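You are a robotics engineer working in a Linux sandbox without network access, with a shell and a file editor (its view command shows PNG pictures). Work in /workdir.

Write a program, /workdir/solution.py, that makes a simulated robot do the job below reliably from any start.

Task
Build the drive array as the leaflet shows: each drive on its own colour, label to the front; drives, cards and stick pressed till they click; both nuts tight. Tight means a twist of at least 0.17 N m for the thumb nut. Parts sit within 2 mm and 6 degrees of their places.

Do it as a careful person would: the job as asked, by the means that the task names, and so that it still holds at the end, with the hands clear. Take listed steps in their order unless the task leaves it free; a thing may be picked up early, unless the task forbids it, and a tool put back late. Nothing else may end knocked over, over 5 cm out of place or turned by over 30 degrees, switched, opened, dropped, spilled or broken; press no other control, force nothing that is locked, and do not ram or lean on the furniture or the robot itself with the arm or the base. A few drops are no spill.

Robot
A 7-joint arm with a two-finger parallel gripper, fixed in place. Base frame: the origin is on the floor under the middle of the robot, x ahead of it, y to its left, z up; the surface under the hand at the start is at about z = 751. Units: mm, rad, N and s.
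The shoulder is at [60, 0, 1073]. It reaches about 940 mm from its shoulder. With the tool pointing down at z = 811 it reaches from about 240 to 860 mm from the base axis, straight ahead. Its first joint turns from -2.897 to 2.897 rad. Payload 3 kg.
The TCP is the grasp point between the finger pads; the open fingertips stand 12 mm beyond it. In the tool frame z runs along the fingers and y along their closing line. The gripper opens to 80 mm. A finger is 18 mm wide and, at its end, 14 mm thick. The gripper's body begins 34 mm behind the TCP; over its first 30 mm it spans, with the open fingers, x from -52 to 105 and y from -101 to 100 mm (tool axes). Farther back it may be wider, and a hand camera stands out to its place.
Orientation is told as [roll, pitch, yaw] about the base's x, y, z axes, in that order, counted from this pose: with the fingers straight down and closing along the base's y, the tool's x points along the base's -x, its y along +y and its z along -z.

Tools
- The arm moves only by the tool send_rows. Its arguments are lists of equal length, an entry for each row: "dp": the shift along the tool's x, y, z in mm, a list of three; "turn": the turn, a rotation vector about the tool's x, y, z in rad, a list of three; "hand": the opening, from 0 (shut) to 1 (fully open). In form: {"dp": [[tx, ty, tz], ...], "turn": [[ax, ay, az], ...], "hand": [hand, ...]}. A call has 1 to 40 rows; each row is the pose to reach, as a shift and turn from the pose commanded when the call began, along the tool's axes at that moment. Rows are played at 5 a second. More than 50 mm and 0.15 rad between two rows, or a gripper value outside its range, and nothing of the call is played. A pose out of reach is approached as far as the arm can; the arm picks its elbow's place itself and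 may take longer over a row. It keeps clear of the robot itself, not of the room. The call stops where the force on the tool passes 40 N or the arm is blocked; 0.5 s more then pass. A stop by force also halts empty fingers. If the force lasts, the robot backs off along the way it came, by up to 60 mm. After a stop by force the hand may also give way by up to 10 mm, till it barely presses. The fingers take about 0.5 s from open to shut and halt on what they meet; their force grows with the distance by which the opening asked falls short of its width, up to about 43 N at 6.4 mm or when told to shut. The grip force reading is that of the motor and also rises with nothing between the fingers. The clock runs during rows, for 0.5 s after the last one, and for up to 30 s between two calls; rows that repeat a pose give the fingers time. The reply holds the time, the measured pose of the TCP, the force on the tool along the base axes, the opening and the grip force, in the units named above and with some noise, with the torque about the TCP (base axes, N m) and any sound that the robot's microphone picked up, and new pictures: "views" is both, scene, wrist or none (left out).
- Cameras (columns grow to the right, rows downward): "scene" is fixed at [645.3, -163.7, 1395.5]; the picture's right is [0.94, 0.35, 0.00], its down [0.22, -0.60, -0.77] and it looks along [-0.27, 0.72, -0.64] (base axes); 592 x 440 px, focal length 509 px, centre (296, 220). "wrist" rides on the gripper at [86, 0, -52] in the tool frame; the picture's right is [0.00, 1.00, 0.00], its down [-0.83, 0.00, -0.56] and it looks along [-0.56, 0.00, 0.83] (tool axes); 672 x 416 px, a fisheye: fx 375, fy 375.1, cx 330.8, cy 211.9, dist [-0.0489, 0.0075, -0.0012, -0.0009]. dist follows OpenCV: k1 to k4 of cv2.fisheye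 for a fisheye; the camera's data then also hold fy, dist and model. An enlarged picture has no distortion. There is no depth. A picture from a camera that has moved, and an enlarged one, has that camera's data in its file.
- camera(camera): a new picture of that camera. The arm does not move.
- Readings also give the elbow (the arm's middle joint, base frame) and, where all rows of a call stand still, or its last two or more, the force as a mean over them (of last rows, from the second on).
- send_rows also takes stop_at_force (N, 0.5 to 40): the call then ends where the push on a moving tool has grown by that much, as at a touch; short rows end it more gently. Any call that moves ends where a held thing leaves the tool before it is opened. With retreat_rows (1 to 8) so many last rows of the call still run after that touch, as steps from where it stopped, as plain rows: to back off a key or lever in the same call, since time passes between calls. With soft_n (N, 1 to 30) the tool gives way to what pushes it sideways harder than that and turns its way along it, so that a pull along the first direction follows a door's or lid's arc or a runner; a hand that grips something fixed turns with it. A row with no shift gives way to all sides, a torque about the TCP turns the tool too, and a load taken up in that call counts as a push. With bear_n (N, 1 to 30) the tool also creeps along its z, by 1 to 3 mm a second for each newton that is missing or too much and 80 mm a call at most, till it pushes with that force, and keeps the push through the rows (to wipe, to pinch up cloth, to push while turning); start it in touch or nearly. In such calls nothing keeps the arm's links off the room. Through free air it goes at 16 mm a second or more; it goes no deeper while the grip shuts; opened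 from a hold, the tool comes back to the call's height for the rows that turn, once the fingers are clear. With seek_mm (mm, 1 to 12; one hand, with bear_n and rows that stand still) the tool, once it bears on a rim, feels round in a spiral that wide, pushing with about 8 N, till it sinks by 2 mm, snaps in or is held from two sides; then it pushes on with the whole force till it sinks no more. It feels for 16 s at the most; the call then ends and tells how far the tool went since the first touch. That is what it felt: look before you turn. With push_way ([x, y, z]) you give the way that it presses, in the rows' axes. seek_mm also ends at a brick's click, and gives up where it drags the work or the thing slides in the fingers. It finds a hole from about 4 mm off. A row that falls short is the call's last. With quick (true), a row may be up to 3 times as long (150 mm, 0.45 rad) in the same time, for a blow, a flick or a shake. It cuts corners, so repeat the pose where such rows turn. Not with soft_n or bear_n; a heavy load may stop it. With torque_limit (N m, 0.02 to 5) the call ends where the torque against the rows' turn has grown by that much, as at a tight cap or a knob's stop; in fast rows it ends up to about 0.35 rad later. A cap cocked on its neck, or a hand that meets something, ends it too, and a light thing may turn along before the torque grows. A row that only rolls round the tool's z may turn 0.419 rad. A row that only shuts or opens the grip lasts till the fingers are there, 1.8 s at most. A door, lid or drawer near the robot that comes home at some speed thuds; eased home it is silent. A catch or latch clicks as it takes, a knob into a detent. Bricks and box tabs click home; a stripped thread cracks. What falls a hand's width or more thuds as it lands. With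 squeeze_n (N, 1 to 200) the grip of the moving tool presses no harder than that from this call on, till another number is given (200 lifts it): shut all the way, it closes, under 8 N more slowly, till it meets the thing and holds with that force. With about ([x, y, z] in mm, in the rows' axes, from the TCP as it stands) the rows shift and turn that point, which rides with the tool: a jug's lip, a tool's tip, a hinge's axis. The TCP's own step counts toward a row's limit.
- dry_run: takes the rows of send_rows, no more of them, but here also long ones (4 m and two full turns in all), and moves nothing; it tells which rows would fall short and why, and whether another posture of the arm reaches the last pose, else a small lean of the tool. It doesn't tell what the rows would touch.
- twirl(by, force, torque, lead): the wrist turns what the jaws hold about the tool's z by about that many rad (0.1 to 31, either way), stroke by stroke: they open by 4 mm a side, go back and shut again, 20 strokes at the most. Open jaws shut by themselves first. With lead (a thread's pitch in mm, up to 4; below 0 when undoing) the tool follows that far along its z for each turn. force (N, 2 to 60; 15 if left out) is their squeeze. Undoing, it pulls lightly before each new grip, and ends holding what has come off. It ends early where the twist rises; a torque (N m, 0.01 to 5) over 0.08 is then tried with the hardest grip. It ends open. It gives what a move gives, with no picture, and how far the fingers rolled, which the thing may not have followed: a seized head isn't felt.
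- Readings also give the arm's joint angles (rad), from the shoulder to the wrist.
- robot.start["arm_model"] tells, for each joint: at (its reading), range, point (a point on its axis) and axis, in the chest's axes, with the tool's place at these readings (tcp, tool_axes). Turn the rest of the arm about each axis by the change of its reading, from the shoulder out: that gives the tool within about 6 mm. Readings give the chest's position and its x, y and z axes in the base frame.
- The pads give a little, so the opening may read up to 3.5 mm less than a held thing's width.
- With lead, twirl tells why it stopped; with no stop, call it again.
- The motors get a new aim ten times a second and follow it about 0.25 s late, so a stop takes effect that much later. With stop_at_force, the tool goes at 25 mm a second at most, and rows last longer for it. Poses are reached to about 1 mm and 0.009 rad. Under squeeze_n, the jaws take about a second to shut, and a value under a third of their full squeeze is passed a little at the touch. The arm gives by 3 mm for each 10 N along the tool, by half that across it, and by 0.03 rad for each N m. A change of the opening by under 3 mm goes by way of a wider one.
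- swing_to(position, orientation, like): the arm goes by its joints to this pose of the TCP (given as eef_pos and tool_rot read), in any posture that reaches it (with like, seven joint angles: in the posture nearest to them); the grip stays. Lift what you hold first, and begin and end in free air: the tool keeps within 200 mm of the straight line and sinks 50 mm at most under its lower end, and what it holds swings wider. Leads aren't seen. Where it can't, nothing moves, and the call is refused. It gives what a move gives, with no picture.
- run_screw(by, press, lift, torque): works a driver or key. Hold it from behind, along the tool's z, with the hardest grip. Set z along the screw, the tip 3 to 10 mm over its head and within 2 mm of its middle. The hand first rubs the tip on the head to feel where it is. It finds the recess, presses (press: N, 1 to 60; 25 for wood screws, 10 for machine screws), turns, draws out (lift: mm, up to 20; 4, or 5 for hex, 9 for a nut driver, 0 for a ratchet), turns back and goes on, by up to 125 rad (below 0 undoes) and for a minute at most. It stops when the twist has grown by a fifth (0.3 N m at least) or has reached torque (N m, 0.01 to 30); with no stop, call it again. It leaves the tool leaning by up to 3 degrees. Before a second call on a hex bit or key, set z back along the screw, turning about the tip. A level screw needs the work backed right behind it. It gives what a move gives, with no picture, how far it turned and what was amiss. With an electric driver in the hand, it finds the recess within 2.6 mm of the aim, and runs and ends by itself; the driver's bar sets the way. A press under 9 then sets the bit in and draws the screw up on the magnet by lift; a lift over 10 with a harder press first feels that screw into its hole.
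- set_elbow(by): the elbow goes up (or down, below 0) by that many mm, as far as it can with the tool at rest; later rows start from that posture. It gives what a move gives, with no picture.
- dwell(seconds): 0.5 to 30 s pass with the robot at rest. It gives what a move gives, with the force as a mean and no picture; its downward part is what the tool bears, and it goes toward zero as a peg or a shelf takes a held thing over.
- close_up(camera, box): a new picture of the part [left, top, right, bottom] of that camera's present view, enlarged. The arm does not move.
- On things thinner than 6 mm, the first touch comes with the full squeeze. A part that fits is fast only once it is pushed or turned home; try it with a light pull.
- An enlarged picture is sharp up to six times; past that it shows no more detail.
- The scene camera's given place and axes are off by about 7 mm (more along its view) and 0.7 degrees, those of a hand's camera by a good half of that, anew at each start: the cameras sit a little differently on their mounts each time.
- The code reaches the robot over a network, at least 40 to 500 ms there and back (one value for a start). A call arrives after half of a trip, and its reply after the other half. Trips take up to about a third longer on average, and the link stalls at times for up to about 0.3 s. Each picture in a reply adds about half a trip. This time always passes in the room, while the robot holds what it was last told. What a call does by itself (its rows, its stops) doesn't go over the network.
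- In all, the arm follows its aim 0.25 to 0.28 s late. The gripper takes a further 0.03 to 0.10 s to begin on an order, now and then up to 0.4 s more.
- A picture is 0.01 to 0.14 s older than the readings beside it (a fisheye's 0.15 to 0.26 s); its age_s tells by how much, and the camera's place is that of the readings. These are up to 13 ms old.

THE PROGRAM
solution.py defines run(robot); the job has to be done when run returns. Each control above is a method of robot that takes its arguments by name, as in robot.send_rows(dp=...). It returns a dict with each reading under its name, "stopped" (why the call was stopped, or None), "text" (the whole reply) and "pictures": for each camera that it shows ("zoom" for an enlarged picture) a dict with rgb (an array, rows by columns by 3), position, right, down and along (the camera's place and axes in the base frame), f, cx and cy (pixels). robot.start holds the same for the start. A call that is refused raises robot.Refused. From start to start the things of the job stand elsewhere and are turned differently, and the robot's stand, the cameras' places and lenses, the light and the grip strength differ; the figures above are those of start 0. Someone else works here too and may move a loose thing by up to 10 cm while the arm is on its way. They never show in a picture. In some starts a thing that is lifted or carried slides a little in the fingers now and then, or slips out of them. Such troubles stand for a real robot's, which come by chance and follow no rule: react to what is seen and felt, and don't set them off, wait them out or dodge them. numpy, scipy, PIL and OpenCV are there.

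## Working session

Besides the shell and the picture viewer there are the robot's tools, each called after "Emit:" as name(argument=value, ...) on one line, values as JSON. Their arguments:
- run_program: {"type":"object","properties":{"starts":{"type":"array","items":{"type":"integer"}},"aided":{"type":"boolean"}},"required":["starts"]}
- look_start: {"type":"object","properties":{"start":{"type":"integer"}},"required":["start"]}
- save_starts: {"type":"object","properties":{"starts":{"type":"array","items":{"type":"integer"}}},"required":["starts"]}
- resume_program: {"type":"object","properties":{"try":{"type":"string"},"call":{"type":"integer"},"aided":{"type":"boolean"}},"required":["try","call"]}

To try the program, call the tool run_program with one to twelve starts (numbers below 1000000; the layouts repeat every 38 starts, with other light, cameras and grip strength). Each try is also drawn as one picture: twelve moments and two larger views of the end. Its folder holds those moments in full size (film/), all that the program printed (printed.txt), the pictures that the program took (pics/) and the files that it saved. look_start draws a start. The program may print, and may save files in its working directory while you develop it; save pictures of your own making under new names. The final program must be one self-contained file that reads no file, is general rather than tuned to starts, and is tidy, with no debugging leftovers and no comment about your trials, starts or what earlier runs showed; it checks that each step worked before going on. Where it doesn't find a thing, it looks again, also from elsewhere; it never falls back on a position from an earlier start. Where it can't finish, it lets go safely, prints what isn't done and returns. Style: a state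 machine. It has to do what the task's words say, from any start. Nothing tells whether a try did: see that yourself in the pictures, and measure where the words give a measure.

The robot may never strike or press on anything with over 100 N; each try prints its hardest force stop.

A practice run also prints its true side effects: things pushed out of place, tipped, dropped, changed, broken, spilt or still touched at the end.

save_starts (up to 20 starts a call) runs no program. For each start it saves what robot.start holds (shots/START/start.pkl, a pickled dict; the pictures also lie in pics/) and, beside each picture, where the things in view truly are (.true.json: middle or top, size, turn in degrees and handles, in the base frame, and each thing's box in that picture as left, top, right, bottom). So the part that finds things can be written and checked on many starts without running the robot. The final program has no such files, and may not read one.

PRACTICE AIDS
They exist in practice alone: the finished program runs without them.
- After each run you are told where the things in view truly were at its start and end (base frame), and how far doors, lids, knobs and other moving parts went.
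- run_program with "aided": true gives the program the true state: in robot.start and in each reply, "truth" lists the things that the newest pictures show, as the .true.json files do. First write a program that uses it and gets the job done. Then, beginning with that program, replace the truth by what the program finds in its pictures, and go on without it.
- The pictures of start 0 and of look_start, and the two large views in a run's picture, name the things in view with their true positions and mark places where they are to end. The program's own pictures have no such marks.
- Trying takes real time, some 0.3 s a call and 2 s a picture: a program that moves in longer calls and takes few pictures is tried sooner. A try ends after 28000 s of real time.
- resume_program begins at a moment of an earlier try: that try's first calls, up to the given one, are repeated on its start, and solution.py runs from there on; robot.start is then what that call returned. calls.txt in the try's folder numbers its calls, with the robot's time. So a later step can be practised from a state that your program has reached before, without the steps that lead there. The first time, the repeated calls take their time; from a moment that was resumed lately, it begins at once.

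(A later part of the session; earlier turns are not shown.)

```bash
cd /workdir && cat src/55_parts.py
```

```text
# ----------------------------------------------------------------------------- parts and grips

# A way to grip: across the part's x (axis 0) or y (axis 1), whose faces are `width` apart, `length`
# long and reach from `low` up to `top`; they lie `middle` off the part's origin.
Jaws = namedtuple('Jaws', 'axis width length low top cost middle', defaults=(0.0, 0.0))

# turns, flips: how many turns about z (0: any) and about x leave it the same; sides: on which it may
# come to lie; lifted: how high its holder keeps it; entry: how far it slides into its seat; early: how
# far above the seat it may be let go; click: whether it is pressed home; weight: in N.
Kind = namedtuple('Kind', 'turns flips sides lifted entry early click weight jaws')
KINDS = {
    'battery': Kind(2, 1, 'yx', 0, 8, 4, False, 0.5, [Jaws(0, 17.8, 28, 2, 41.5), Jaws(1, 33.5, 12, 2, 41.5, 0.1)]),
    'memory': Kind(2, 1, 'x', 6, 5, 0, True, 0.1, [Jaws(0, 4, 64, 8, 29), Jaws(1, 68, 1.4, 8, 30, 0.5)]),
    'card': Kind(1, 1, 'xX', 6, 8, 4, True, 0.5, [Jaws(0, 1.6, 91.7, 10, 64)]),
    'filter': Kind(2, 4, 'x', 6, 10, 6, False, 0.2, [Jaws(0, 6, 59.7, 10, 60), Jaws(1, 59.7, 6, 10, 60, 0.1)]),
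    'stick': Kind(2, 1, 'yx', 6, 11, 4, True, 0.1, [Jaws(1, 8, 13, 14, 47), Jaws(0, 18, 3, 14, 47, 0.2)]),
    'fan': Kind(2, 4, 'x', 0, 10, 6, False, 0.8, [Jaws(1, 59.7, 24.8, 2, 60), Jaws(0, 24.8, 59.7, 2, 60, 0.2)]),
    'comb': Kind(1, 1, 'yYxX', 0, 134, 28, False, 1.05, [Jaws(0, 20, 96, 2, 60, middle=2.3)]),
    'sleeve': Kind(0, 2, 'y', 0, 74, 16, False, 0.3, [Jaws(0, 15, 1, 2, 57)]),
    'drive': Kind(1, 1, 'y', 6, 54, 10, True, 1.1, [Jaws(0, 69.8, 9.2, 60, 110), Jaws(1, 9.6, 69.8, 60, 110, 0.2)]),
    'plate': Kind(2, 1, '', 0, 17, 0, False, 1.4, [Jaws(0, 14, 58, 4, 19.5)]),
    'nut': Kind(0, 1, 'yz', 0, 13, 0, False, 0.4, [Jaws(0, 24, 1, 10, 20)]),
}
ON_POSTS, SWAYING = ('comb', 'sleeve', 'plate', 'nut'), ('memory', 'drive')

# The quarter turns that bring the side along an axis (a capital: against it) down.
SIDES = {'x': (0, 1, 0), 'X': (0, -1, 0), 'y': (-1, 0, 0), 'Y': (1, 0, 0), 'z': (2, 0, 0)}

PAD, TIP = np.array([0.0, 0.0, 3.0]), np.array([0.0, 0.0, 12.0])
TIPS = rounded(18.4, 0, 12)
PAD_POINTS = np.array([(x, 0, z) for x in range(-8, 9, 2) for z in range(-5, 12, 2)])
LEANS = np.radians([0, 7, -7, 14, -14, 21, -21, 28, -28, 36, -36, 45, -45, 55, -55, 65, -65])

# hold: the tool's pose in the part's frame
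Grip = namedtuple('Grip', 'hold width cost')


@functools.lru_cache(None)
def hand_skin(opening):
    """Points on the fingers and on the near side of the gripper's body."""
    finger = FINGER_SKIN[::3] + [0, opening / 2, 0]
    return np.vstack([BODY_SKIN[BODY_SKIN[:, 2] > -70], finger, finger * [1, -1, 1]])


def hold_at(pad, across, approach):
    R = np.c_[np.cross(across, approach), across, approach]
    return frame(pad - R @ PAD, R)


def hand_fits(model, hold, width):
    """Whether the hand, holding the part like that, touches it with nothing but its pads."""
    pads = apply(hold, PAD_POINTS + [[(0, width / 2, 0)], [(0, -width / 2, 0)]])
    return (min(solid.gap(pads).min() for solid in model.solids) > -0.7
            and min(solid.gap(apply(hold, hand_skin(width + 6))).min() for solid in model.solids) > 1)


@functools.lru_cache(None)
def grips_of(kind):
    """All firm grips on an upright part; the cost grows with lean, leverage and a small or shallow hold."""
    grips = []
    for jaws in KINDS[kind].jaws:
        across = np.eye(3)[jaws.axis]
        along = np.cross(UP, across)
        reach = jaws.length / 2 - 4
        offsets = spaced(0, reach, 11) if reach > 2 else [0, 3, 6.5] if kind in ('drive', 'sleeve') else [0]
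        depths = [d for d in (24, 16, 8, 4.5, 1) if jaws.top - d > jaws.low]
        sides = (1, -1) if KINDS[kind].turns == 1 else (1,)
        for side, offset, lean, depth in itertools.product(sides, np.unique([offsets, np.negative(offsets)]),
                                                           LEANS, depths):
            hold = hold_at(across * jaws.middle + along * offset + UP * (jaws.top - depth),
                           side * across, rot(across * lean) @ -UP)
            pad = apply(hold, PAD_POINTS)
            on = (np.abs(pad @ along) < jaws.length / 2 + 0.6) & (pad[:, 2] > jaws.low) & (pad[:, 2] < jaws.top)
            share = on.mean() * 18 / min(max(jaws.length, 2), 18)
            if share > 0.3 and hand_fits(MODELS[kind], hold, jaws.width):
                leverage = abs(offset) / (12 if reach <= 2 else 40)
                slight = 2 * max(0.9 - share, 0) ** 2 + ((22 - depth) ** 2 - (22 - depths[0]) ** 2) / 250
                grips.append(Grip(hold, jaws.width, jaws.cost + 0.8 * abs(lean) + lean ** 2 + leverage + slight))
    return grips


@functools.lru_cache(None)
def grips_all_round(kind):
    """Grips on a fallen part; some take it with just the corner of the pads that comes down to the table."""
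    model, grips = MODELS[kind], []
    low, high = model.corners.min(0), model.corners.max(0)
    for solid, axis, angle in itertools.product(model.solids, range(3), np.radians(np.arange(0, 360, 7.5))):
        width, inplane = 2 * solid.half[axis], [(axis + 1) % 3, (axis + 2) % 3]
        if not 5 < width < 72 or (axis == 1 and not KINDS[kind].turns):
            continue
        face = np.maximum(solid.half - np.array([solid.corner, solid.corner, solid.bevel]) * (0.3 if axis == 2 else 1), 1)
        corner = 9 * (abs(np.sin(angle)) + abs(np.cos(angle))) + 1
        across, approach = np.eye(3)[axis], np.zeros(3)
        approach[inplane] = np.cos(angle), np.sin(angle)
        places = [{*solid.middle[k] + spaced(-1, 1, 10 / face[k]) * max(face[k] - 5, 0), low[k] + corner, high[k] - corner,
                   *(s.middle[k] - s.half[k] - corner - 0.2 for s in model.solids if s is not solid)} for k in inplane]
        for place, side in itertools.product(itertools.product(*places), (1, -1)):
            pad = solid.middle.copy()
            pad[inplane] = place
            hold = hold_at(pad, side * across, approach)
            on = (np.abs(apply(hold, PAD_POINTS) - solid.middle) <= face).all(1).sum()
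            if on > 3 and hand_fits(model, hold, width):
                leverage = KINDS[kind].weight * np.linalg.norm(pad - model.middle) / 60
                grips.append(Grip(hold, width, 4 / np.sqrt(on) + leverage))
    return grips


@functools.lru_cache(None)
def presses_of(kind):
    """All ways to set the shut fingers' tips on the top of a kind of part."""
    model, presses = MODELS[kind], []
    top = max(model.solids, key=lambda solid: solid.middle[2] + solid.half[2])
    long = np.eye(3)[top.half[:2].argmax()]
    for yaw, lean, shift, offset in itertools.product(np.arange(24) * np.pi / 12, np.radians([0, 10, -10, 20, -20]),
                                                      (0, 5, -5), (0, 0.3, -0.3, 0.6, -0.6)):
        R = rot(UP * yaw) @ rot([0, lean, 0]) @ TOOL_DOWN
        touch = TIP + [9 * np.sign(-R[2, 0]) if lean else shift, 0, 0]
        hold = frame(top.middle + (UP + offset * long) * top.half - R @ touch, R)
        seam = abs(R[:, 0] @ long) if top.half.min() < 3 else 0
        gap = min(solid.gap(apply(hold, hand_skin(0))).min() for solid in model.solids)
        if not (lean and shift) and seam < 0.9 and gap > -0.5:
            presses.append(Grip(hold, 0.0, 2 * abs(lean) + abs(shift) / 25 + 1.5 * abs(offset) + seam / 3))
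    return presses


def turned_over(model, turn):
    """That turn about the middle of the box that holds the model."""
    middle = (model.corners.min(0) + model.corners.max(0)) / 2
    return frame(middle, rot(turn)) @ frame(-middle)


def lying(model, side):
    """The model's pose as it lies on that side, over the origin."""
    R = rot(np.pi / 2 * np.array(SIDES[side]))
    corners = model.corners @ R.T
    return frame(-np.r_[(corners.min(0) + corners.max(0))[:2] / 2, corners[:, 2].min()], R)


class Thing:
    """A part, with its step in the leaflet and the seats (in the chassis' frame) that it may take.

    rests: its poses on a bare table; strayed: whether it has been lost from sight, and so may have fallen.
    """

    def __init__(self, step, name, kind, colours, seats):
        self.step, self.name, self.kind, self.colours, self.seats = step, name, kind, colours, seats
        self.model = MODELS[kind]
        self.turns, self.flips, sides, self.lifted, self.entry, self.early, self.click, self.weight, _ = KINDS[kind]
        self.rests = [np.eye(4)] * (kind not in ('card', 'memory')) + [lying(self.model, side) for side in sides]
        self.pose = self.seat = self.holder = None
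        self.done, self.strayed, self.parked, self.facing = False, False, 0, 0.0

    def lose(self):
        self.pose, self.strayed = None, True

    def regrips(self, pose):
        """How often the hand has to turn it, from that pose, till it stands."""
        level = any(abs(pose[2, jaws.axis]) < 0.5 for jaws in KINDS[self.kind].jaws)
        return 0 if upright(pose) else 1 if pose[2, 2] > -0.5 and (level or not self.turns) else 2

    @property
    def twins(self):
        """The turns about its z after which it is the same."""
        count = self.turns or 24
        return np.array([flat(yaw=2 * np.pi * k / count) for k in range(count)])

    def holder_at(self, pose):
        """(model, pose) of the plate and the slot that it stands in."""
        x, y = 2 * self.model.solids[0].half[:2]
        solids = [Solid(x + 50, y + 40, -self.lifted, 0), Solid(x + 6, y + 6, 0, 10)]
        return Model(solids), flat(*pose[:3, 3], yaw_of(pose))


def leaflet_parts():
    """The parts in the leaflet's order."""
    def posts(z):
        return [flat(-POST_X, 0, z), flat(POST_X, 0, z, np.pi)]

    def drives(step, *colours):
        return [Thing(step, f'{c} drive', 'drive', [None, c], [flat(0, BAYS[c], 20)]) for c in colours]

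    def pair(step, name, kind, colour, z):
        return [Thing(step, f'{n} {name}', kind, [colour], posts(BOARD + z)) for n in ('first', 'second')]

    return [Thing(2, 'purple battery', 'battery', ['purple'], [flat(-107.3, -37.6, BOARD)]),
            Thing(2, 'memory card', 'memory', ['teal'], [flat(-108, 24, BOARD)]),
            Thing(3, 'red controller card', 'card', ['crimson'], [flat(-72, 0, BOARD)]),
            Thing(4, 'dust filter', 'filter', ['white'], [flat(110.4, 14.5, BOARD)]),
            Thing(4, 'orange stick', 'stick', ['orange'], [flat(95, -48, BOARD)]),
            Thing(5, 'fan', 'fan', ['black'], [flat(79.5, 14.5, BOARD)]),
            *pair(6, 'comb', 'comb', 'white', 0), *pair(7, 'sleeve', 'sleeve', 'steel', 60),
            *drives(8, 'green', 'blue'), *drives(9, 'yellow', 'red'),
            Thing(10, 'top plate', 'plate', ['steel', 'black'], [flat(0, 0, BOARD + 117)]),
            *pair(11, 'thumb nut', 'nut', 'brass', 121)]


# start, end: the part's poses when the fingers have shut and when they open; openings: of the
# fingers there; seated: whether the end is at its seat
Plan = namedtuple('Plan', 'cost grip start end openings seated')

# For each grip: the least cost of taking or leaving the part, and the pose and the opening for it.
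Choice = namedtuple('Choice', 'cost pose opening')


class Planner:
    """Chooses a grip that the hand has room for where a part is and where it goes."""
    TAKE, LEAVE, TURN = {14: 0, 9: 0.15, 5.5: 0.5}, {8: 0, 5.5: 0.15, 3.5: 0.5}, {60: 0, 45: 0, 30: 0}

    def __init__(self, room, obstacles, part, grips=None):
        self.room, self.obstacles, self.part = room, obstacles, part
        self.relief = Relief(room.mat, obstacles)
        self.grips = grips or (grips_of if upright(part.pose) else grips_all_round)(part.kind)
        self.holds = np.array([grip.hold for grip in self.grips])
        self.widths = np.array([grip.width for grip in self.grips])
        self.costs = np.array([grip.cost for grip in self.grips])

    def reach_costs(self, tools, rise):
        """The cost of tool poses, and of the ways straight up from them, to the arm and at the walls."""
        lifted = np.stack([tools] * 3)
        lifted[..., 2, 3] += np.array([0, rise / 2, rise])[:, None]
        posture, gap = self.room.margin(lifted, hand_corners(self.widths.max() + 10))
        q = posture.joints
        cost = (3 * np.maximum(1.1 - q[..., 2], 0) + np.maximum(np.abs(q[..., 3]) - 0.6, 0)
                + 2 * np.maximum(0.45 - q[..., 4], 0) + 3 * np.maximum(0.1 - posture.slack, 0)
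                + np.maximum(1 - gap / 25, 0) + np.maximum(1 - gap / 5, 0))
        return np.where((posture.slack > 0) & (gap > 0), cost, np.inf).max(0), posture.balls[0]

    def feasible(self, pose):
        """Which grips on the part at that pose point downward, close level and keep above the table."""
        rows = pose[2] @ self.holds
        body, tips = ((rows[:, :3] @ points.T).min(1) + rows[:, 3] - self.room.table for points in (BODY_CORNERS, TIPS))
        return (rows[:, 2] < -0.2) & (np.abs(rows[:, 1]) < 0.2) & (body > 1.6) & (tips > 0.3)

    def choose(self, poses, spares, usable=True, surcharge=0.0, best=None):
        """The Choice among poses of the part, for the grips that are usable; spares: {mm of opening: cost}."""
        count = len(self.grips)
        best = best or Choice(np.full(count, np.inf), np.stack([np.eye(4)] * count), np.zeros(count))
        for pose in poses:
            k = np.flatnonzero(usable & (best.cost > surcharge + 0.05) & self.feasible(pose))
            if not len(k):
                continue
            cost, balls = self.reach_costs(pose @ self.holds[k], self.room.table + self.room.ABOVE_ALL - pose[2, 3])
            k, cost, balls = (v[cost + surcharge < best.cost[k]] for v in (k, cost + surcharge, balls))
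            tools = pose @ self.holds[k]
            gap = self.relief.body_gap(tools, balls)
            k, tools, cost = (v[gap > 2.5] for v in (k, tools, cost + np.maximum(1 - gap / 10, 0)))
            for spare, extra in spares.items():
                opening = np.minimum(self.widths[k] + spare, 80)
                gap = self.relief.finger_gap(tools, opening)
                total = np.where(gap > 0.9, cost + extra + 1.5 * np.maximum(1 - gap / 4, 0), np.inf)
                better = total < best.cost[k]
                best.cost[k[better]], best.pose[k[better]], best.opening[k[better]] = total[better], pose, opening[better]
        return best

    def take(self, pose):
        """The Choice for taking the part; a comb may be turned on the spot by the fingers as they shut."""
        part = self.part
        turns = np.arange(1 if upright(pose) else part.flips) * 2 * np.pi / part.flips
        best = self.choose(np.vstack([pose @ turned_over(part.model, (a, 0, 0)) @ part.twins for a in turns]), self.TAKE)
        if part.kind == 'comb' and upright(pose) and (best.cost + self.costs).min() > 2.5:
            beside = Planner(self.room, self.obstacles + [(part.model, pose)], part)
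            for way, pivot in itertools.product((1, -1), (0, 22, -22)):
                near = np.abs(self.holds[:, 1] @ np.r_[PAD, 1] - pivot) < 12
                for angle in np.radians(np.arange(10, 61 - abs(pivot) / 2.2, 10)):
                    turned = pose @ flat(0, pivot, 0, way * angle) @ flat(0, -pivot)
                    drawn = shifted(turned, UP + self.room.off_wall(part.model, turned))
                    if self.relief.gaps(drawn, part.model.points).min() < 3:
                        break
                    beside.choose([turned], self.TURN, near, 2 + angle + abs(pivot) / 30, best)
        return best

    def leave(self, seats, usable=True):
        """The Choice for leaving the part at one of the seats, or in its guide a little above it."""
        part, best = self.part, None
        for early in np.unique(np.minimum(np.arange(0, 30, 4), part.early)):
            surcharge = 0.3 * bool(early) + early / 18
            best = self.choose([raised(seat, early) for seat in seats], self.LEAVE, usable, surcharge, best)
        return best

    def join(self, take, leave, seated):
        total = self.costs + take.cost + leave.cost
        k = total.argmin()
        return Plan(total[k], self.grips[k], take.pose[k], leave.pose[k], (take.opening[k], leave.opening[k]), seated)

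    def cheapest(self, costs, count=40):
        total = self.costs + costs
        return total <= min(np.sort(total)[:count][-1], 99)

    def free_spots(self):
        """Poses on the mat, in easy reach, with the most room round them."""
        points = apply(self.room.mat, lattice(range(-320, 241, 20), range(-120, 141, 20), 0))
        around = np.vstack([circle(d, 1) for d in (1, 60, 120, 170)])
        room = np.minimum(self.relief.gaps(np.eye(4), points[:, None] + around), 30)
        awkward = np.abs(np.linalg.norm((points - self.room.chain.shoulder)[:, :2], axis=1) - 500)
        score = room.mean(1) - np.maximum(awkward - 60, 0) / 15 - 100 * (room[:, :32].min(1) < 28)
        spots = []
        while len(spots) < 3 and score.max() > -50:
            spots.append(flat(*points[score.argmax()]))
            score[np.linalg.norm(points - spots[-1][:3, 3], axis=1) < 90] = -100
        return spots

    def stands(self, rest):
        """The ways to set the part on a free spot in that rest, each with its twins."""
        twins = self.part.twins if upright(rest) else np.eye(4)[None]
        yaws = np.arange(0, 2 * np.pi / len(twins) - 0.01, np.pi / 6)
        return [spot @ flat(yaw=yaw) @ rest @ twins for spot in self.free_spots() for yaw in yaws]

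    def to_rest(self, take):
        """The Plan to a free spot, where the part rests as nearly upright as the grips allow."""
        for rest in self.part.rests:
            usable = self.cheapest(np.where(self.feasible(raised(rest, self.room.table)), take.cost, np.inf), 400)
            poses = [pose for twins in self.stands(rest) for pose in twins]
            plan = self.join(take, self.choose(poses, self.TAKE, usable), False)
            if np.isfinite(plan.cost):
                break
        return plan

    def plan(self, pose, seats):
        """The cheapest Plan: to a seat, or to a free spot from where another grip takes it there."""
        part, take = self.part, self.take(pose)
        if not upright(pose):
            seated, parked = self.join(take, self.leave(seats, np.isfinite(take.cost)), True), self.to_rest(take)
            return seated if seated.cost + 4 < parked.cost + 2 * part.parked + 6 * part.regrips(parked.end) else parked
        leave = self.leave(seats)
        best = self.join(take, leave, True)
        if part.turns == 1 and angle_between(best.start, pose) > 0.1:
            best = best._replace(cost=np.inf)
        detour = 1.5 + 2 * bool(part.holder) + 2 * part.parked
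        least = (self.costs + take.cost).min() + (self.costs + leave.cost).min() + self.costs.min() + detour
        if best.cost > least and upright(part.rests[0]):
            first, second = self.cheapest(take.cost), self.cheapest(leave.cost)
            for poses in self.stands(part.rests[0]):
                there = self.join(take, self.choose(poses, self.TAKE, first), False)
                if there.cost < best.cost:
                    cost = there.cost + self.join(self.choose(poses, self.TAKE, second), leave, True).cost + detour
                    if cost < best.cost:
                        best = there._replace(cost=cost)
        return best

    def onward(self, seats):
        """The Plan for the part as it is held: to one of the seats if that can be, else to a free spot."""
        held = Choice(np.zeros(1), np.eye(4)[None], np.full(1, 80.0))
        plan = self.join(held, self.leave(seats), True)
        return plan if np.isfinite(plan.cost) else self.to_rest(held)
```

```bash
cd /workdir && cat src/60_sight.py
```

```text
# ----------------------------------------------------------------------------- what is where

def levelled(pose, z):
    return flat(*pose[:2, 3], z, yaw_of(pose))


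def padded(model, pose, margin):
    corners = apply(pose, model.corners)
    return corners + margin * unit(corners - corners.mean(0))


def gap_between(model, A, B):
    """How far the corners of a model move, at most, from one pose to the other."""
    return np.linalg.norm(apply(A, model.corners) - apply(B, model.corners), axis=1).max()


# The face that tells how a part is turned: its normal, and points on it.
FACES = {
    'card': (np.array([1.0, 0, 0]), np.array([(0.9, y, z) for y in range(-12, 13, 3) for z in range(27, 43, 3)])),
    'drive': (np.array([0, -1.0, 0]),
              np.array([(x, -4.7, z) for x in (-24, -21, -18, -5, 0, 5, 18, 21, 24) for z in range(80, 93, 3)])),
}


def face_vote(kind, shades, seen):
    """From 1 if the points show a card's plain red side or a drive's label, to -1 for heat sink or hub."""
    if kind == 'card':
        return np.clip((np.median(shades[seen, 0]) - 0.42) / 0.3, -1, 1)
    hub = np.abs(FACES[kind][1][:, 0]) < 10
    if min(seen[hub].mean(), seen[~hub].mean()) < 0.4:
        return 0.0
    return np.clip((0.38 - np.median(shades[seen & hub, 2]) + np.median(shades[seen & ~hub, 2])) / 0.3, -1, 1)


class Scene:
    """Where the mat, the chassis and the parts are, and the looks that tell it."""

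    def __init__(self, arm):
        self.arm, self.eyes, self.parts = arm, Eyes(arm), leaflet_parts()
        self.room = self.chassis = None
        self.pictures, self.surveys = [], 0

    def others(self, part=None):
        """(model, pose) of the chassis and of all parts in sight but this one."""
        return [(MODELS['chassis'], self.chassis)] + [(p.model, p.pose) for p in self.parts
                                                      if p is not part and p.pose is not None]

    def obstacles(self, part=None):
        return self.others(part) + [p.holder for p in self.parts if p.holder]

    def free_seats(self, part):
        taken = [p.seat for p in self.parts if p.done and p.kind == part.kind]
        return [self.chassis @ seat @ twin for seat in part.seats
                if all(distance(seat, T) > 5 for T in taken) for twin in part.twins]

    def planner(self, part, grips=None):
        return Planner(self.room, self.obstacles(part), part, grips)

    def free_height(self, part, tool, opening, least):
        """How far above that pose the hand has room all round, and at least that far."""
        relief = Relief(self.room.mat, self.obstacles(part))
        heights = least + np.arange(0, 160, 5.0)
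        tools = np.array([raised(tool, h) for h in heights])
        gaps = np.minimum(relief.finger_gap(tools, opening), relief.gaps(tools, BODY_SKIN).min(-1))
        return heights[np.argmax(np.r_[gaps[:-1] > 6, True])]

    def cost_of_order(self, first, second):
        """What the two parts of a step cost the planner if they are set in in this order."""
        seats = self.free_seats(first)
        plan = self.planner(first).plan(first.pose, seats)
        seat = min(seats, key=lambda T: gap_between(first.model, T, plan.end))
        obstacles = [(model, seat if pose is first.pose else pose) for model, pose in self.obstacles(second)]
        seats = [T for T in self.free_seats(second) if distance(T, seat) > 5]
        return min(plan.cost, 99) + min(Planner(self.room, obstacles, second).plan(second.pose, seats).cost, 50)

    # ------------------------------------------------------------------------- getting about

    def rise(self, outline=HAND_CORNERS):
        """Straight up, till the hand and its load are above everything."""
        top = self.room.aloft(self.arm.aim, outline)
        if distance(self.arm.aim, top) > 4 and not self.arm.feel(top, 8, 15):
            raise Trouble(f'the hand was stopped as it rose ({self.arm.stopped})', 'recover')

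    def travel(self, goal, outline=HAND_CORNERS):
        """Straight up, across above everything, and straight down; a drifted elbow is righted high up."""
        arm, room = self.arm, self.room
        self.rise(outline)
        if abs(arm.joints[2]) > 0.4 and arm.feel(raised(arm.aim, 80), 8, 15):
            arm.swing(arm.aim)
        over = room.aloft(goal, outline)
        if not (all(arm.swing(stop) for stop in room.route(arm.aim, over, outline))
                and (distance(over, goal) < 0.5 or arm.feel(goal, 5, 15))):
            raise Trouble(f'the arm was stopped on its way ({arm.stopped})', 'recover')

    def look_from(self, target, distances, cost):
        """Goes to the viewpoint for which cost(tools, joints, lines of sight) is least."""
        tools, joints = self.room.viewpoints(target, distances)
        if not len(tools):
            tools, joints = self.room.viewpoints(target, range(200, 600, 40), 10)
        if not len(tools):
            raise Trouble('the hand camera cannot be brought over it', 'search')
        now = self.arm.chain.solve(self.arm.aim).joints
        effort = 0.08 * np.abs(joints - now).max(1) + 0.15 * np.abs(joints[:, 3]) + (tools[:, 2, 3] - TABLE) / 1000
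        self.travel(tools[np.argmin(cost(tools, joints, tools[:, :3, :3] @ CAMERA_AXES[2]) + effort)])

    def wide_picture(self):
        picture = self.eyes.picture('wrist')
        balance(picture, apply(self.room.mat, lattice(range(-380, 381, 20), range(-170, 171, 20), 0)))
        self.eyes.casts['wrist'] = picture.cast
        return picture

    def close_picture(self, part, pose, margin=8, camera='wrist'):
        return self.eyes.picture(camera, padded(part.model, pose, margin))

    def side_look(self, part, merit, next_tool):
        """A close picture of a part, from where merit(camera) is high and the next tool pose is near."""
        following = self.arm.chain.solve(next_tool).joints
        self.look_from(apply(part.pose, UP * 0.7 * part.model.height), (190, 230, 270, 310), lambda tools, joints, _: (
            0.15 * np.abs(joints - following).max(1) - [merit(self.eyes.lens('wrist', T)) for T in tools]))
        return self.close_picture(part, part.pose, 15)

    def look_at(self, part, next_tool):
        """A close picture whose edges fix the part's place on the table well in every direction."""
        model, others, floor = part.model, self.others(part), self.floor(part.pose)

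        def merit(lens):
            edges = Edges(lens, model, part.pose, 0, others, floor)
            J = slopes(edges, part.pose, free_basis(model)[:2], model.middle)
            return 0.7 * np.log(np.linalg.eigvalsh(J.T * edges.weight @ J)[0] + 0.3)

        return self.side_look(part, merit, next_tool)

    # ------------------------------------------------------------------------- chassis, mat and cameras

    def orient(self, pictures):
        """Finds the chassis and the mat roughly, in a picture of each camera."""
        views = [Overview([p], flat(450, 0, TABLE), (900, 1500), 5) for p in pictures.values()]
        score, self.chassis = max((view.find(chassis_template())[0] for view in views), key=lambda found: found[0])
        for camera, picture in pictures.items():
            balance(picture, apply(self.chassis, ring(rounded(310, 190, 0), 10)[0]))
            self.eyes.casts[camera] = picture.cast
        view = Overview(list(pictures.values()), flat(*self.chassis[:3, 3]), (1300, 1300), 10)
        mat = view.find(mat_template())[0][1]
        self.room = Room(self.arm.chain, mat @ flat(yaw=np.pi * (mat[:2, 1] @ mat[:2, 3] > 0)))
        return score > 0.11

    def seek_chassis(self, picture, pose, size):
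        """Fits the chassis in a picture, within a patch of that size round the pose."""
        model = MODELS['chassis']
        if size:
            pose = Overview([picture], pose, (size, size), 3).find(chassis_template())[0][1]
        return fit([picture], model, pose, free_basis(model), [14, 14, 8, 10], [4, 4, 4, 4, 2, 2], UP * 20)

    def calibrate_hand_camera(self):
        """Looks at the chassis from all round, to learn its place and how the camera sits."""
        pictures, fits = [], []
        for k, roll in enumerate(np.linspace(1.6, -3.1, 8)):
            self.look_from(apply(self.chassis, UP * 20), (230, 270, 310, 350), lambda tools, joints, sights: (
                np.abs(joints[:, 5] - roll) + 2 * np.abs(np.arccos(-tools[:, 2, 2]) - 0.6 * (k % 2))))
            pictures.append(self.eyes.picture('wrist', apply(self.chassis, rounded(260, 140, 20))))
            fits.append(self.seek_chassis(pictures[-1], self.chassis, 0 if k else 420))
            if fits[-1].quality < 0.4:
                return False
            self.chassis = levelled(fits[-1].pose, TABLE)
        for _ in range(3):
            self.eyes.mounts['wrist'], self.chassis, misfit = calibrate(
                pictures, MODELS['chassis'], levelled(self.chassis, self.chassis[2, 3]), fits,
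                [4, 4, 4, 10, 10, 10, 20, 20, 20, 20, 0.15, 0.15])
            if misfit < 0.22:
                break
            fits = [self.seek_chassis(picture, self.chassis, 0) for picture in pictures]
        return misfit < 0.35

    def calibrate_scene_camera(self):
        """Learns how the scene camera sits: roughly from the chassis, then from all that has been found."""
        doubt, model = [6, 6, 6, 10, 10, 10] + [0.02] * 6, MODELS['chassis']
        self.eyes.mounts['scene'] = np.zeros(6)
        pictures = [self.eyes.picture('scene', padded(model, self.chassis, 10))]
        found = self.seek_chassis(pictures[0], self.chassis, 360)
        if found.quality < 0.4:
            return False
        mount = calibrate(pictures, model, self.chassis, [found], doubt)[0]
        self.eyes.mounts['scene'] = mount
        fits = [fit(pictures, model, self.chassis, free_basis(model), [], [1] * 6)]
        for kinds in (('drive',), ('card', 'filter', 'stick', 'memory')):
            members = [(p.model, p.pose) for p in self.parts if p.kind in kinds and p.pose is not None]
            if members:
                group = Group(members)
                pictures.append(self.eyes.picture('scene', padded(group, np.eye(4), 10)))
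                fits.append(fit(pictures[-1:], group, np.eye(4), free_basis(group)[:2], [7, 7], [3, 3],
                                floor=self.room.table + 18))
        for edges in fits[0].edges:
            edges.points = apply(self.chassis, edges.points)
        self.eyes.mounts['scene'] = calibrate(pictures, Group(self.others()), np.eye(4), fits, doubt)[0]
        return True

    def refit_chassis(self, pictures, about, load=(), reach=3):
        """Corrects the chassis' place, most exactly about a point on it; tells whether it was seen."""
        model = MODELS['chassis']
        found = fit(pictures, model, self.chassis, free_basis(model)[:3], [reach, reach, reach / 1.5], [1, 1, 0.5],
                    about, self.others()[1:] + list(load))
        if found.quality > 0.6:
            self.move_chassis(found.pose)
        return found.quality > 0.6

    def check_chassis(self, about, load=()):
        """Refits the chassis from where the hand is, with whichever camera shows it."""
        corners = apply(self.chassis, rounded(250, 132, 20))
        return any(self.refit_chassis([self.eyes.picture(camera, corners)], about, load) for camera in ('wrist', 'scene'))

    def move_chassis(self, pose):
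        self.chassis = pose
        for part in self.parts:
            if part.done:
                part.pose = pose @ part.seat

    def measure_mat(self):
        room, model = self.room, MODELS['mat']
        rough = Overview(self.pictures, room.mat, (940, 520), 4).find(mat_template())[0][1]
        rough = levelled(rough @ flat(yaw=np.pi * (rough[:3, 0] @ room.mat[:3, 0] < 0)), self.chassis[2, 3])
        self.room = Room(room.chain, fit(self.pictures, model, rough, free_basis(model)[:3], [5, 5, 3], [3, 3, 3]).pose)

    def measure_leaflet(self):
        model = MODELS['leaflet']
        found = fit(self.pictures + [self.eyes.picture('scene')], model, self.room.mat @ flat(-60, -260),
                    free_basis(model)[:3], [60, 30, 30], [30, 20, 20], np.zeros(3))
        if found.quality > 0.35:
            self.room.leaflet = found.pose

    def find_chassis(self, pictures):
        """Finds the chassis anew, wherever it has been moved to; tells whether it was seen."""
        if self.refit_chassis(pictures, np.zeros(3), reach=8):
            return True
        before = self.chassis
        self.move_chassis(Overview(pictures, before, (520, 520), 3).find(chassis_template())[0][1])
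        if self.refit_chassis(pictures, np.zeros(3), reach=6):
            return True
        self.move_chassis(before)
        return False

    # ------------------------------------------------------------------------- the parts

    def sweep(self):
        """Takes wide pictures all over the mat, each time from other places."""
        mat, side = self.room.mat, (-1) ** self.surveys
        self.pictures = []
        for x, y in ((-300, 0), (-160, 90), (-100, -90), (50, 90), (150, -90), (290, 90), (330, -90)):
            self.look_from(apply(mat, (x + 25 * (self.surveys % 3), side * y, 0)), (320, 360), lambda tools, _, sights: (
                np.arccos(np.clip(-sights[:, 2], -1, 1)) + 0.5 * np.abs(tools[:, :3, 1] @ mat[:3, 1])))
            self.pictures.append(self.wide_picture())
        self.surveys += 1

    def take_stock(self):
        """Brings the places of all loose parts up to date with the wide pictures."""
        for part in self.parts:
            if not part.done and part.pose is not None and self.fit_loose(part, self.pictures, part.pose, 2).quality < 0.45:
                part.pose = None
        self.detect([p for p in self.parts if p.pose is None], self.pictures, self.room.mat, MAT + 120)

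    def floor(self, pose):
        """How much of a part's foot is out of sight: little on the table, more in a holder."""
        return 11 if pose[2, 3] > self.room.table + 3 else 1

    def fit_loose(self, part, pictures, pose, reach):
        """Fits a part that stands on the table or in its holder, or else leans in some way."""
        basis, others, floor = free_basis(part.model), self.others(part), self.floor(pose)
        lean = 1.5 if floor > 1 else 0.4
        limits = [reach, reach, min(reach, 3)] if part.turns else [reach, reach]
        found = fit(pictures, part.model, pose, basis, limits, [2, 2, 2, 0.3, lean, lean], others=others, floor=floor)
        if 0.25 < found.quality < 0.7:
            tipped = fit(pictures, part.model, found.pose, basis[[4, 5, 3, 0, 1, 2]], [5, 5, 2], [2, 2, 1, 1, 1, 1],
                         UP * part.model.height, others, floor)
            if tipped.quality > found.quality + 0.15:
                return tipped
        return found

    def detect(self, parts, pictures, place, size):
        """Looks for the parts in a patch of the table, the most distinct ones first."""
        view = Overview(pictures, place, size, 1.6)
        points = apply(place, view.grid)
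        x, y, _ = np.moveaxis(apply(inverse(self.room.mat), points), -1, 0)
        on_table = (np.abs(x) < MAT[0] / 2 + 25) & (np.abs(y) < MAT[1] / 2 + 30)
        for part in sorted(parts, key=lambda p: p.colours[0] in ('white', 'black', 'steel')):
            allowed = on_table.copy()
            for model, pose in self.others(part):
                for solid in model.solids[:2]:
                    level = points + UP * (apply(pose, solid.middle)[2] - place[2, 3])
                    allowed &= solid.gap(apply(inverse(pose), level)) > 5
            period = 2 * np.pi if part.kind == 'comb' else np.pi if part.turns else 1e-3
            best, height = 0.085, part.lifted * (not part.parked)
            for score, pose in view.find(part_template(part.model, part.colours, flat(z=height), period), 4, allowed=allowed):
                found = self.fit_loose(part, pictures, raised(pose, height), 3)
                if found.quality > 0.45 and score * found.quality > best:
                    best, part.pose = score * found.quality, found.pose
            if part.pose is not None:
                part.facing = 0.0
                self.settle_facing(part, pictures)
                if height:
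                    part.holder = part.holder_at(part.pose)

    def settle_facing(self, part, pictures):
        """Adds up what tells how a card or drive is turned, and turns its pose round if need be."""
        if part.kind not in FACES:
            return
        (normal, points), others = FACES[part.kind], self.others(part)
        for (sign, pose), picture in itertools.product(((1, part.pose), (-1, part.pose @ flat(yaw=np.pi))), pictures):
            world = apply(pose, points)
            seen = picture.shows(world, others)
            slant = unit(picture.eye - world.mean(0)) @ pose[:3, :3] @ normal
            if slant > 0.2 and seen.mean() > 0.4:
                shades = shade(sample(picture.rgb, picture.project(world))) - picture.cast
                part.facing += sign * min(slant / 0.35, 1) * face_vote(part.kind, shades, seen)
        if part.facing < 0:
            part.pose, part.facing = part.pose @ flat(yaw=np.pi), -part.facing

    def look_at_face(self, part, slant):
        (normal, points), others = FACES[part.kind], self.others(part)
        probes = np.vstack([apply(part.pose @ flat(yaw=yaw), points[::4]) for yaw in (0, np.pi)])

        def merit(lens):
            return 2 * lens.shows(probes, others).mean() - 3 * abs(abs(lens.axes[2] @ part.pose[:3, :3] @ normal) - slant)

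        self.settle_facing(part, [self.side_look(part, merit, self.arm.aim)])

    def showing_pose(self, part, held, tool, outline):
        """The tool pose, raised and turned so that the scene camera sees the held part from its side."""
        pivot, best, best_score = apply(tool @ held, part.model.middle), self.room.aloft(tool, outline), -np.inf
        for angle in np.radians(range(-90, 91, 15)):
            turned = self.room.aloft(flat(*pivot, angle) @ flat(*-pivot) @ tool, outline)
            posture, gap = self.room.margin(turned, outline)
            if posture.slack > 0 and gap > (20 if angle else 0):
                lens, pose = self.eyes.lens('scene', turned), turned @ held
                points = apply(pose, part.model.seen_edges(apply(inverse(pose), lens.eye))[0])
                slant = abs(unit(lens.eye - turned[:3, 3]) @ turned[:3, 1])
                score = lens.shows(points).mean() * (0.25 + min(slant, 0.5)) - 0.06 * abs(angle) - 0.04 * bool(angle)
                if score > best_score:
                    best, best_score = turned, score
        return best

    def fit_held(self, part, held):
        """Fits of the part in the fingers, where it was taken and where it may have slid to; and the tool's pose."""
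        model, pose = part.model, self.arm.pose @ held
        corners = np.vstack([padded(model, raised(pose, -slide), 8) for slide in (0, 20)])
        pictures = [self.eyes.picture(camera, corners) for camera in ('wrist', 'scene')]
        tool, pad = pictures[0].carrier, apply(inverse(held), PAD)
        across, none = held[1, :3], np.zeros(3)
        down = unit(np.cross(across, np.cross(across, pose[2, :3])))
        along, turn = np.cross(across, down), 1 / np.linalg.norm(model.corners - pad, axis=1).max()
        basis = np.array([np.r_[down, none], np.r_[along, none], np.r_[none, across * turn],
                          np.r_[across, none], np.r_[none, along * turn], np.r_[none, down * turn]])
        starts = [(slide, 0, pivot / turn) for slide in range(0, 29, 7) for pivot in (0, 0.14, -0.14)]
        starts += [(0, shift, 0) for shift in (8, -8, 16, -16)]
        return [fit(pictures, model, twisted(tool @ held, basis[:3], np.array(start), pad), basis,
                    [4, 4, 4] if any(start) else [1.5, 1.5, 1.5], [1, 1, 1, 0.4, 0.3, 0.3], pad, self.others(part))
                for start in starts], tool

    def fit_seated(self, part, seat, heights):
        """Fits of a part over its seat, one near each of the heights."""
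        corners = np.vstack([padded(part.model, raised(seat, h), 8) for h in heights])
        pictures = [self.eyes.picture(camera, corners) for camera in ('wrist', 'scene')]
        basis = free_basis(part.model)[[3, 0, 1, 2, 4, 5]]
        return [fit(pictures, part.model, raised(seat, h), basis, [1.5], [1, 0.5, 0.5, 0.5, 0.7, 0.7],
                    others=self.others(part), floor=min(part.entry, 12) * (part.kind != 'nut')) for h in heights]
```

```bash
cd /workdir && cat src/70_job.py
```

```text
# ----------------------------------------------------------------------------- the job

class Job:
    """The state machine: each state is a method that returns the next one's name.

    part: the one in work; held: its pose in the tool's axes; goal: where it is taken to;
    target: the tool's pose when it is there; proud: how far above its seat it was left.
    """
    PATIENCE, TORQUE = 7, 0.25

    def __init__(self, robot):
        self.arm = Arm(robot)
        self.scene = Scene(self.arm)
        self.state, self.setbacks = 'orient', 0
        self.part = self.plan = self.held = self.origin = self.goal = self.target = None
        self.proud, self.felt_home, self.stalled = 0.0, False, False

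    def step(self):
        try:
            self.state = getattr(self, self.state)()
        except Trouble as trouble:
            why, self.state = trouble.args
            print(f'{self.part.name if self.part else "chassis"}: {why}')
            self.setbacks += 1
            if self.setbacks > self.PATIENCE:
                self.state = 'give_up'

    # ------------------------------------------------------------------------- taking stock

    def orient(self):
        arm, scene = self.arm, self.scene
        if self.setbacks:
            arm.swing(flat(yaw=-0.1 * self.setbacks) @ arm.home @ flat(yaw=0.7 * (-1) ** self.setbacks))
        if not (scene.orient({camera: scene.eyes.picture(camera) for camera in ('wrist', 'scene')})
                and scene.calibrate_hand_camera()):
            scene.room = None
            raise Trouble('it was not found', 'orient')
        return 'survey'

    def survey(self):
        scene = self.scene
        scene.sweep()
        scene.measure_mat()
        scene.take_stock()
        if any(part.pose is None for part in scene.parts) and scene.surveys < 3:
            return 'survey'
        scene.travel(self.arm.home)
        if not scene.calibrate_scene_camera():
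            raise Trouble('the scene camera does not show it', 'orient')
        scene.measure_leaflet()
        self.setbacks = 0
        return 'choose'

    def search(self):
        scene = self.scene
        self.clear_hand()
        scene.sweep()
        scene.find_chassis(scene.pictures)
        scene.take_stock()
        return 'choose'

    def choose(self):
        waiting = [part for part in self.scene.parts if not part.done]
        if not waiting:
            return 'finish'
        due = [part for part in waiting if part.step == waiting[0].step and part.pose is not None]
        if len(due) == 2:
            cost = self.scene.cost_of_order(*due)
            if cost > 2 and self.scene.cost_of_order(*due[::-1]) < cost - 0.1:
                due.reverse()
        self.part = (due or waiting)[0]
        if not due:
            raise Trouble('it was not found', 'search')
        return 'check' if self.over_seat(self.part.pose) else 'locate'

    def over_seat(self, pose):
        """Whether the part, at that pose, is in or on the seat that it was last taken to."""
        part = self.part
        if part.seat is None:
            return False
        self.goal, self.proud, self.felt_home = self.scene.chassis @ part.seat, part.entry, False
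        return distance(pose, raised(self.goal, np.clip(pose[2, 3] - self.goal[2, 3], 0, part.entry + 10))) < 10

    # ------------------------------------------------------------------------- taking a part

    def make_plan(self):
        self.plan = self.scene.planner(self.part).plan(self.part.pose, self.scene.free_seats(self.part))
        if np.isinf(self.plan.cost):
            raise Trouble('the hand has no room for it', 'search')
        return self.plan.start @ self.plan.grip.hold

    def clearing(self, tool):
        """How far the hand has to rise from that pose to be above the part."""
        return apply(self.part.pose, self.part.model.corners)[:, 2].max() - apply(tool, HAND_CORNERS)[:, 2].min()

    def locate(self):
        part, scene = self.part, self.scene
        self.clear_hand()
        pictures = [scene.look_at(part, self.make_plan())]
        found = scene.fit_loose(part, pictures, part.pose, 5)
        if found.quality < 0.75:
            found = max(found, scene.fit_loose(part, pictures, part.pose, 14), key=lambda f: f.quality)
        if found.quality < 0.45:
            raise Trouble('it is not where it was', 'search')
        part.pose = found.pose
        scene.settle_facing(part, pictures)
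        for slant in (0.35, 0.5, 0.65):
            if part.kind in FACES and part.facing < 0.7:
                scene.look_at_face(part, slant)

        tool = self.make_plan()
        scene.travel(raised(tool, scene.free_height(part, tool, 80, self.clearing(tool) + 25)))
        pictures.append(scene.close_picture(part, part.pose))
        found = scene.fit_loose(part, pictures, part.pose, 2)
        if scene.fit_loose(part, pictures[1:], found.pose, 1).quality < 0.4:
            raise Trouble('it is not where it was', 'search')
        self.plan = self.plan._replace(start=found.pose @ inverse(part.pose) @ self.plan.start)
        part.pose = found.pose
        return 'pick'

    def grasp_pose(self):
        """The planned grip with the fingers closing level, so that they do not lever the part."""
        start, hold = self.plan.start, self.plan.grip.hold
        upright = start[2, 3] < self.scene.room.table + 3 and lean_of(start) < 0.07
        R = ((levelled(start, 0) if upright else start) @ hold)[:3, :3]
        R = rot(np.cross(R[:, 1], unit(R[:, 1] * [1, 1, 0]))) @ R
        return frame(apply(start @ hold, PAD) - R @ PAD, R)

    def draw_round(self):
        """Shuts the fingers lightly on a part that stands aslant between them, and draws it off the wall as it turns."""
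        part, arm, start, tool = self.part, self.arm, self.plan.start, self.arm.aim
        for share in np.linspace(0, 1, 7):
            pose = between(part.pose, start, share)
            slant = angle_between(pose, start)
            arm.grip = min(arm.grip, self.plan.grip.width / np.cos(slant) + 20 * np.tan(slant))
            arm.rows([shifted(tool, self.scene.room.off_wall(part.model, pose))] * 3, squeeze_n=5)
        arm.grip = 0.0
        arm.rest(5)
        arm.rest(5, squeeze_n=200)

    def pick(self):
        part, arm, grip, tool = self.part, self.arm, self.plan.grip, self.grasp_pose()
        arm.set_grip(self.plan.openings[0])
        tare, above = arm.weigh(), self.clearing(tool)
        if not arm.lower(tool, PAD, (above + 14, above + 6, 8, 0)):
            raise Trouble('the fingers met something beside it', 'locate')
        error = inverse(arm.pose) @ tool
        if part.turns == 1 and angle_between(self.plan.start, part.pose) > 0.1:
            self.draw_round()
        else:
            arm.set_grip(0)
        if not max(grip.width - 4.5, arm.SHUT) < arm.opening < grip.width + 1.5:
            arm.set_grip(self.plan.openings[0])
            raise Trouble('the fingers did not close on it', 'locate')
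        self.held = frame(error[:3, 3] * [1, 0, 1], rot(rotvec(error[:3, :3]) * [0, 1, 0])) @ inverse(grip.hold)
        self.origin, self.stalled, arm.holding, part.pose = self.plan.start, False, True, None
        taken_at = arm.aim
        if not arm.feel(raised(taken_at, 22), 5) or arm.weigh() - tare > part.weight + 1:
            arm.feel(taken_at, 5, 2)
            self.let_go(self.origin, self.plan.openings[0])
            raise Trouble('it did not come free of its holder', 'locate')
        return 'carry'

    def outline(self):
        """Corners of the hand and its load, which may have slid a little."""
        load = apply(self.held, self.part.model.corners)
        return np.vstack([hand_corners(self.arm.opening), load, load - 10 * self.held[:3, 2]])

    def carry(self):
        scene, outline = self.scene, self.outline()
        scene.travel(scene.showing_pose(self.part, self.held, self.plan.end @ inverse(self.held), outline), outline)
        return 'examine'

    def follow_chassis(self):
        before = self.scene.chassis
        self.scene.find_chassis([self.scene.eyes.picture('scene', padded(MODELS['chassis'], before, 100))])
        if self.plan.seated:
            self.plan = self.plan._replace(end=self.scene.chassis @ inverse(before) @ self.plan.end)

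    def examine(self):
        """Measures how the part lies in the fingers, and plans anew if it has slid."""
        part, scene = self.part, self.scene
        if self.stalled:
            self.follow_chassis()
        fits, tool = scene.fit_held(part, self.held)
        best = max(fits, key=lambda f: f.quality)
        slid = best.quality > max(fits[0].quality + 0.1, 0.5) and gap_between(part.model, best.pose, tool @ self.held) > 2.5
        if slid or (self.stalled and best.quality > 0.6):
            self.held = inverse(tool) @ (best if slid else fits[0]).pose
            planner = scene.planner(part, [self.plan.grip._replace(hold=inverse(self.held))])
            plan = planner.onward(scene.free_seats(part) if self.plan.seated else [])
            if plan and np.isfinite(plan.cost):
                self.plan = plan
        self.goal = self.plan.end
        if not self.plan.seated:
            return 'park'
        seat = min(scene.free_seats(part), key=lambda T: gap_between(part.model, T, self.goal))
        part.seat, self.proud = inverse(scene.chassis) @ seat, self.goal[2, 3] - seat[2, 3]
        return 'align'

    def let_go(self, pose, opening):
        """Opens the fingers, leaving the part at that pose, and draws them up from it."""
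        arm = self.arm
        arm.set_grip(opening)
        self.held, self.part.pose = None, pose
        way = self.scene.free_height(self.part, arm.aim, arm.grip, self.clearing(arm.aim) + 8)
        if not arm.feel(raised(arm.aim, way), 5, 8):
            raise Trouble('the fingers caught on something', 'recover')

    def clear_hand(self):
        self.scene.rise()
        self.arm.grip = 80.0

    def set_down(self, goal):
        arm, scene, tool = self.arm, self.scene, goal @ inverse(self.held)
        scene.travel(raised(tool, scene.free_height(self.part, tool, arm.opening, 30)), self.outline())
        if arm.lower(tool, self.held[:3, 3], (14, 6), 3):
            arm.feel(raised(arm.aim, -14), 3, 1)
        self.let_go(levelled(arm.pose @ self.held, goal[2, 3]), self.plan.openings[1])

    def park(self):
        """Stands the part on the mat, to take it with another grip."""
        self.part.parked += 1
        self.set_down(self.goal)
        if self.part.parked > 3:
            raise Trouble('no grip takes it to its seat', 'locate')
        return 'locate'

    # ------------------------------------------------------------------------- setting a part in

    def align(self):
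        part, scene, arm = self.part, self.scene, self.arm
        tool, outline = scene.chassis @ part.seat @ inverse(self.held), self.outline()
        scene.travel(raised(tool, scene.free_height(part, tool, arm.opening, part.entry + 22)), outline)
        if not scene.check_chassis(part.seat[:3, 3], [(part.model, arm.pose @ self.held)]):
            scene.travel(arm.home, outline)
            self.follow_chassis()
            raise Trouble('the chassis is not where it was', 'carry')
        self.goal = scene.chassis @ part.seat
        self.target = self.goal @ inverse(self.held)
        return 'insert'

    def height_left(self):
        return self.arm.pose[2, 3] - self.target[2, 3]

    def sink(self, level, force, step=1):
        """Feels down to that height over the seat; tells whether it got there."""
        self.arm.feel(raised(self.arm.aim, level - self.height_left()), force, step)
        return self.height_left() < level + 1.5

    def slide_in(self, bottom, force):
        """Feels the part down to that height over its seat, seeking its way where it catches."""
        arm = self.arm
        while self.height_left() > bottom + 1.5 and not arm.clicked:
            left = self.height_left()
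            if 14 < left < self.part.entry - 14:
                arm.rest(3)
                arm.aim = shifted(arm.aim, np.round(0.12 * arm.force * [1, 1, 0]))
                free = self.sink(max(left - 20, 10, bottom), force, 3)
            else:
                free = self.sink(max(left - 20, bottom), force)
            left = self.height_left()
            if not free and left > bottom + 1.5:
                arm.seek(min(force, 10), 4)
                if self.height_left() > left - 1.5:
                    return False
        return True

    def push_home(self, force):
        """Sets the part in and presses it down; tells whether it was felt or heard to be home."""
        part, arm = self.part, self.arm
        if not self.slide_in(min(part.entry - 4, 9) if part.click else 0, force):
            return False
        if not arm.clicked:
            self.sink(-7, 16 if part.click else force)
        if part.click and not arm.clicked:
            self.sink(-12, 30)
        return -2.5 < self.height_left() < (2.5 if arm.clicked else 1.7)

    def safe_force(self):
        """The push that neither turns the part in the fingers nor jams it on the posts."""
        lever = np.linalg.norm(apply(inverse(self.held), PAD)[:2])
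        return float(np.clip(300 / (lever + 12), 5, 6 if self.part.kind in ON_POSTS else 16))

    def insert(self):
        part, arm = self.part, self.arm
        arm.clicked, self.felt_home, bottom = False, False, THREAD if part.kind == 'nut' else self.proud
        arm.lower(self.target, self.held[:3, 3], part.entry + np.array([14, 8, 3]))
        if self.height_left() > part.entry + 6:
            entered = False
        elif bottom > 1:
            entered = self.slide_in(bottom + (part.kind == 'nut'), self.safe_force())
        else:
            entered = self.push_home(self.safe_force())
            self.felt_home = entered and (arm.clicked or not part.click)
        if not (entered or arm.clicked) and arm.feel(raised(arm.aim, 12), 4, 2):
            self.stalled = True
            raise Trouble('it does not go in', 'carry')
        return 'release'

    def release(self):
        self.proud = max(self.height_left(), 0.0)
        self.let_go(self.goal, self.plan.openings[1])
        return 'check'

    def check(self):
        """Looks whether the part is down in its seat."""
        part = self.part
        self.clear_hand()
        fits = self.scene.fit_seated(part, self.goal, np.arange(0, self.proud + 10, 3))
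        best = max(fits, key=lambda f: f.quality)
        self.proud = best.pose[2, 3] - self.goal[2, 3]
        if self.felt_home:
            home = self.proud < 2 or best.quality < max(fits[0].quality + 0.25, 0.6)
        else:
            home = self.proud < 1.5 and best.quality > 0.6 and not part.click and part.kind != 'nut'
        if home:
            part.done, part.pose, self.setbacks = True, self.goal, 0
            return 'choose'
        if best.quality < 0.35:
            part.pose = None
            raise Trouble('it is not at its seat', 'search')
        part.pose = best.pose
        if self.felt_home:
            raise Trouble('it is not down in its seat', 'tighten' if part.kind == 'nut' else 'locate')
        return 'tighten' if part.kind == 'nut' else 'press'

    def press(self):
        """Presses the part home with the tips of the shut fingers."""
        part, scene, arm = self.part, self.scene, self.arm
        planner = scene.planner(part, presses_of(part.kind)) if presses_of(part.kind) else None
        costs = planner.costs + planner.choose([self.goal], {0: 0}).cost if planner else np.array([np.inf])
        if np.isinf(costs.min()) or self.proud > 14:
            raise Trouble('it is not down in its seat', 'locate')
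        self.target = self.goal @ planner.holds[costs.argmin()]
        arm.set_grip(0)
        scene.travel(raised(self.target, scene.free_height(part, self.target, 0, self.proud + 20)))
        arm.clicked = False
        arm.lower(self.target, TIP, self.proud + np.array([12, 6]))
        self.felt_home = self.push_home(10)
        if not self.felt_home:
            raise Trouble('it cannot be pressed home', 'locate')
        self.proud = 0.0
        return 'check'

    def screw_down(self, seat, proud):
        """Twirls the nut that stands so far above its seat till it is tight; tells whether it is."""
        arm, scene = self.arm, self.scene
        tools = np.array([frame(seat[:3, 3] + UP * (19 + proud), turn[:3, :3] @ TOOL_DOWN) for turn in self.part.twins])
        tool = tools[np.abs(arm.chain.solve(tools).joints[:, 5] + 1.8).argmin()]
        scene.travel(raised(tool, 45))
        arm.set_grip(34)
        heights = (24, 16, 6, 0)
        for _ in range(5):
            if not arm.lower(tool, PAD, heights):
                break
            stop = arm.twirl(4 * np.pi, self.TORQUE)
            if stop:
                arm.set_grip(36)
                return 'twist' in stop
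            turn = flat(*seat[:2, 3], arm.pose[2, 3], yaw_of(arm.pose @ frame(R=TOOL_DOWN)))
            tool, heights = turn @ frame(R=TOOL_DOWN), (5, 0)
        return False

    def tighten(self):
        self.felt_home = self.screw_down(self.goal, self.proud)
        if not self.felt_home:
            raise Trouble('it has not come tight', 'check')
        return 'check'

    # ------------------------------------------------------------------------- mishaps and the end

    def trace(self):
        """Where to look for a part that the fingers no longer hold: at its seat, where it stood, or all over."""
        part, pose, self.held = self.part, self.arm.pose @ self.held, None
        if self.over_seat(pose):
            return 'check'
        if distance(pose, self.origin) < 40:
            part.pose = self.origin
            return 'locate'
        return 'search'

    def lost(self):
        arm = self.arm
        arm.rest(5)
        arm.holding = self.stalled = arm.opening > arm.SHUT
        return 'carry' if arm.holding else self.trace()

    def recover(self):
        """The arm has met something; it draws up, and leaves what it holds if that is stuck."""
        arm, state = self.arm, 'search' if self.part else 'orient'
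        if self.held is not None:
            self.stalled = True
            if arm.feel(raised(arm.aim, 20), 8, 2):
                return 'carry'
            arm.set_grip(self.plan.openings[1])
            state = self.trace()
        arm.rows(line(arm.aim, raised(arm.aim, 40), 4), soft_n=2)
        return state

    def finish(self):
        """Tries the first nut again, since the second one draws the plate down too."""
        self.part = next(p for p in self.scene.parts if p.kind == 'nut' and p is not self.part)
        if not self.screw_down(self.part.pose, 0.0):
            raise Trouble('it has not come tight', 'finish')
        self.scene.travel(self.arm.home)
        print('The drive array is built.')
        return 'end'

    def give_up(self):
        try:
            if self.held is not None:
                plan = self.scene.planner(self.part, [self.plan.grip._replace(hold=inverse(self.held))]).onward([])
                self.set_down(plan.end if plan and np.isfinite(plan.cost) else self.origin)
            if self.scene.room:
                self.scene.rise()
        except Trouble as trouble:
            print(trouble.args[0])
        print('Not done:', ', '.join(p.name for p in self.scene.parts if not p.done) or 'the last try of the nuts')
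        return 'end'


def run(robot):
    job = Job(robot)
    while job.state != 'end':
        job.step()
```

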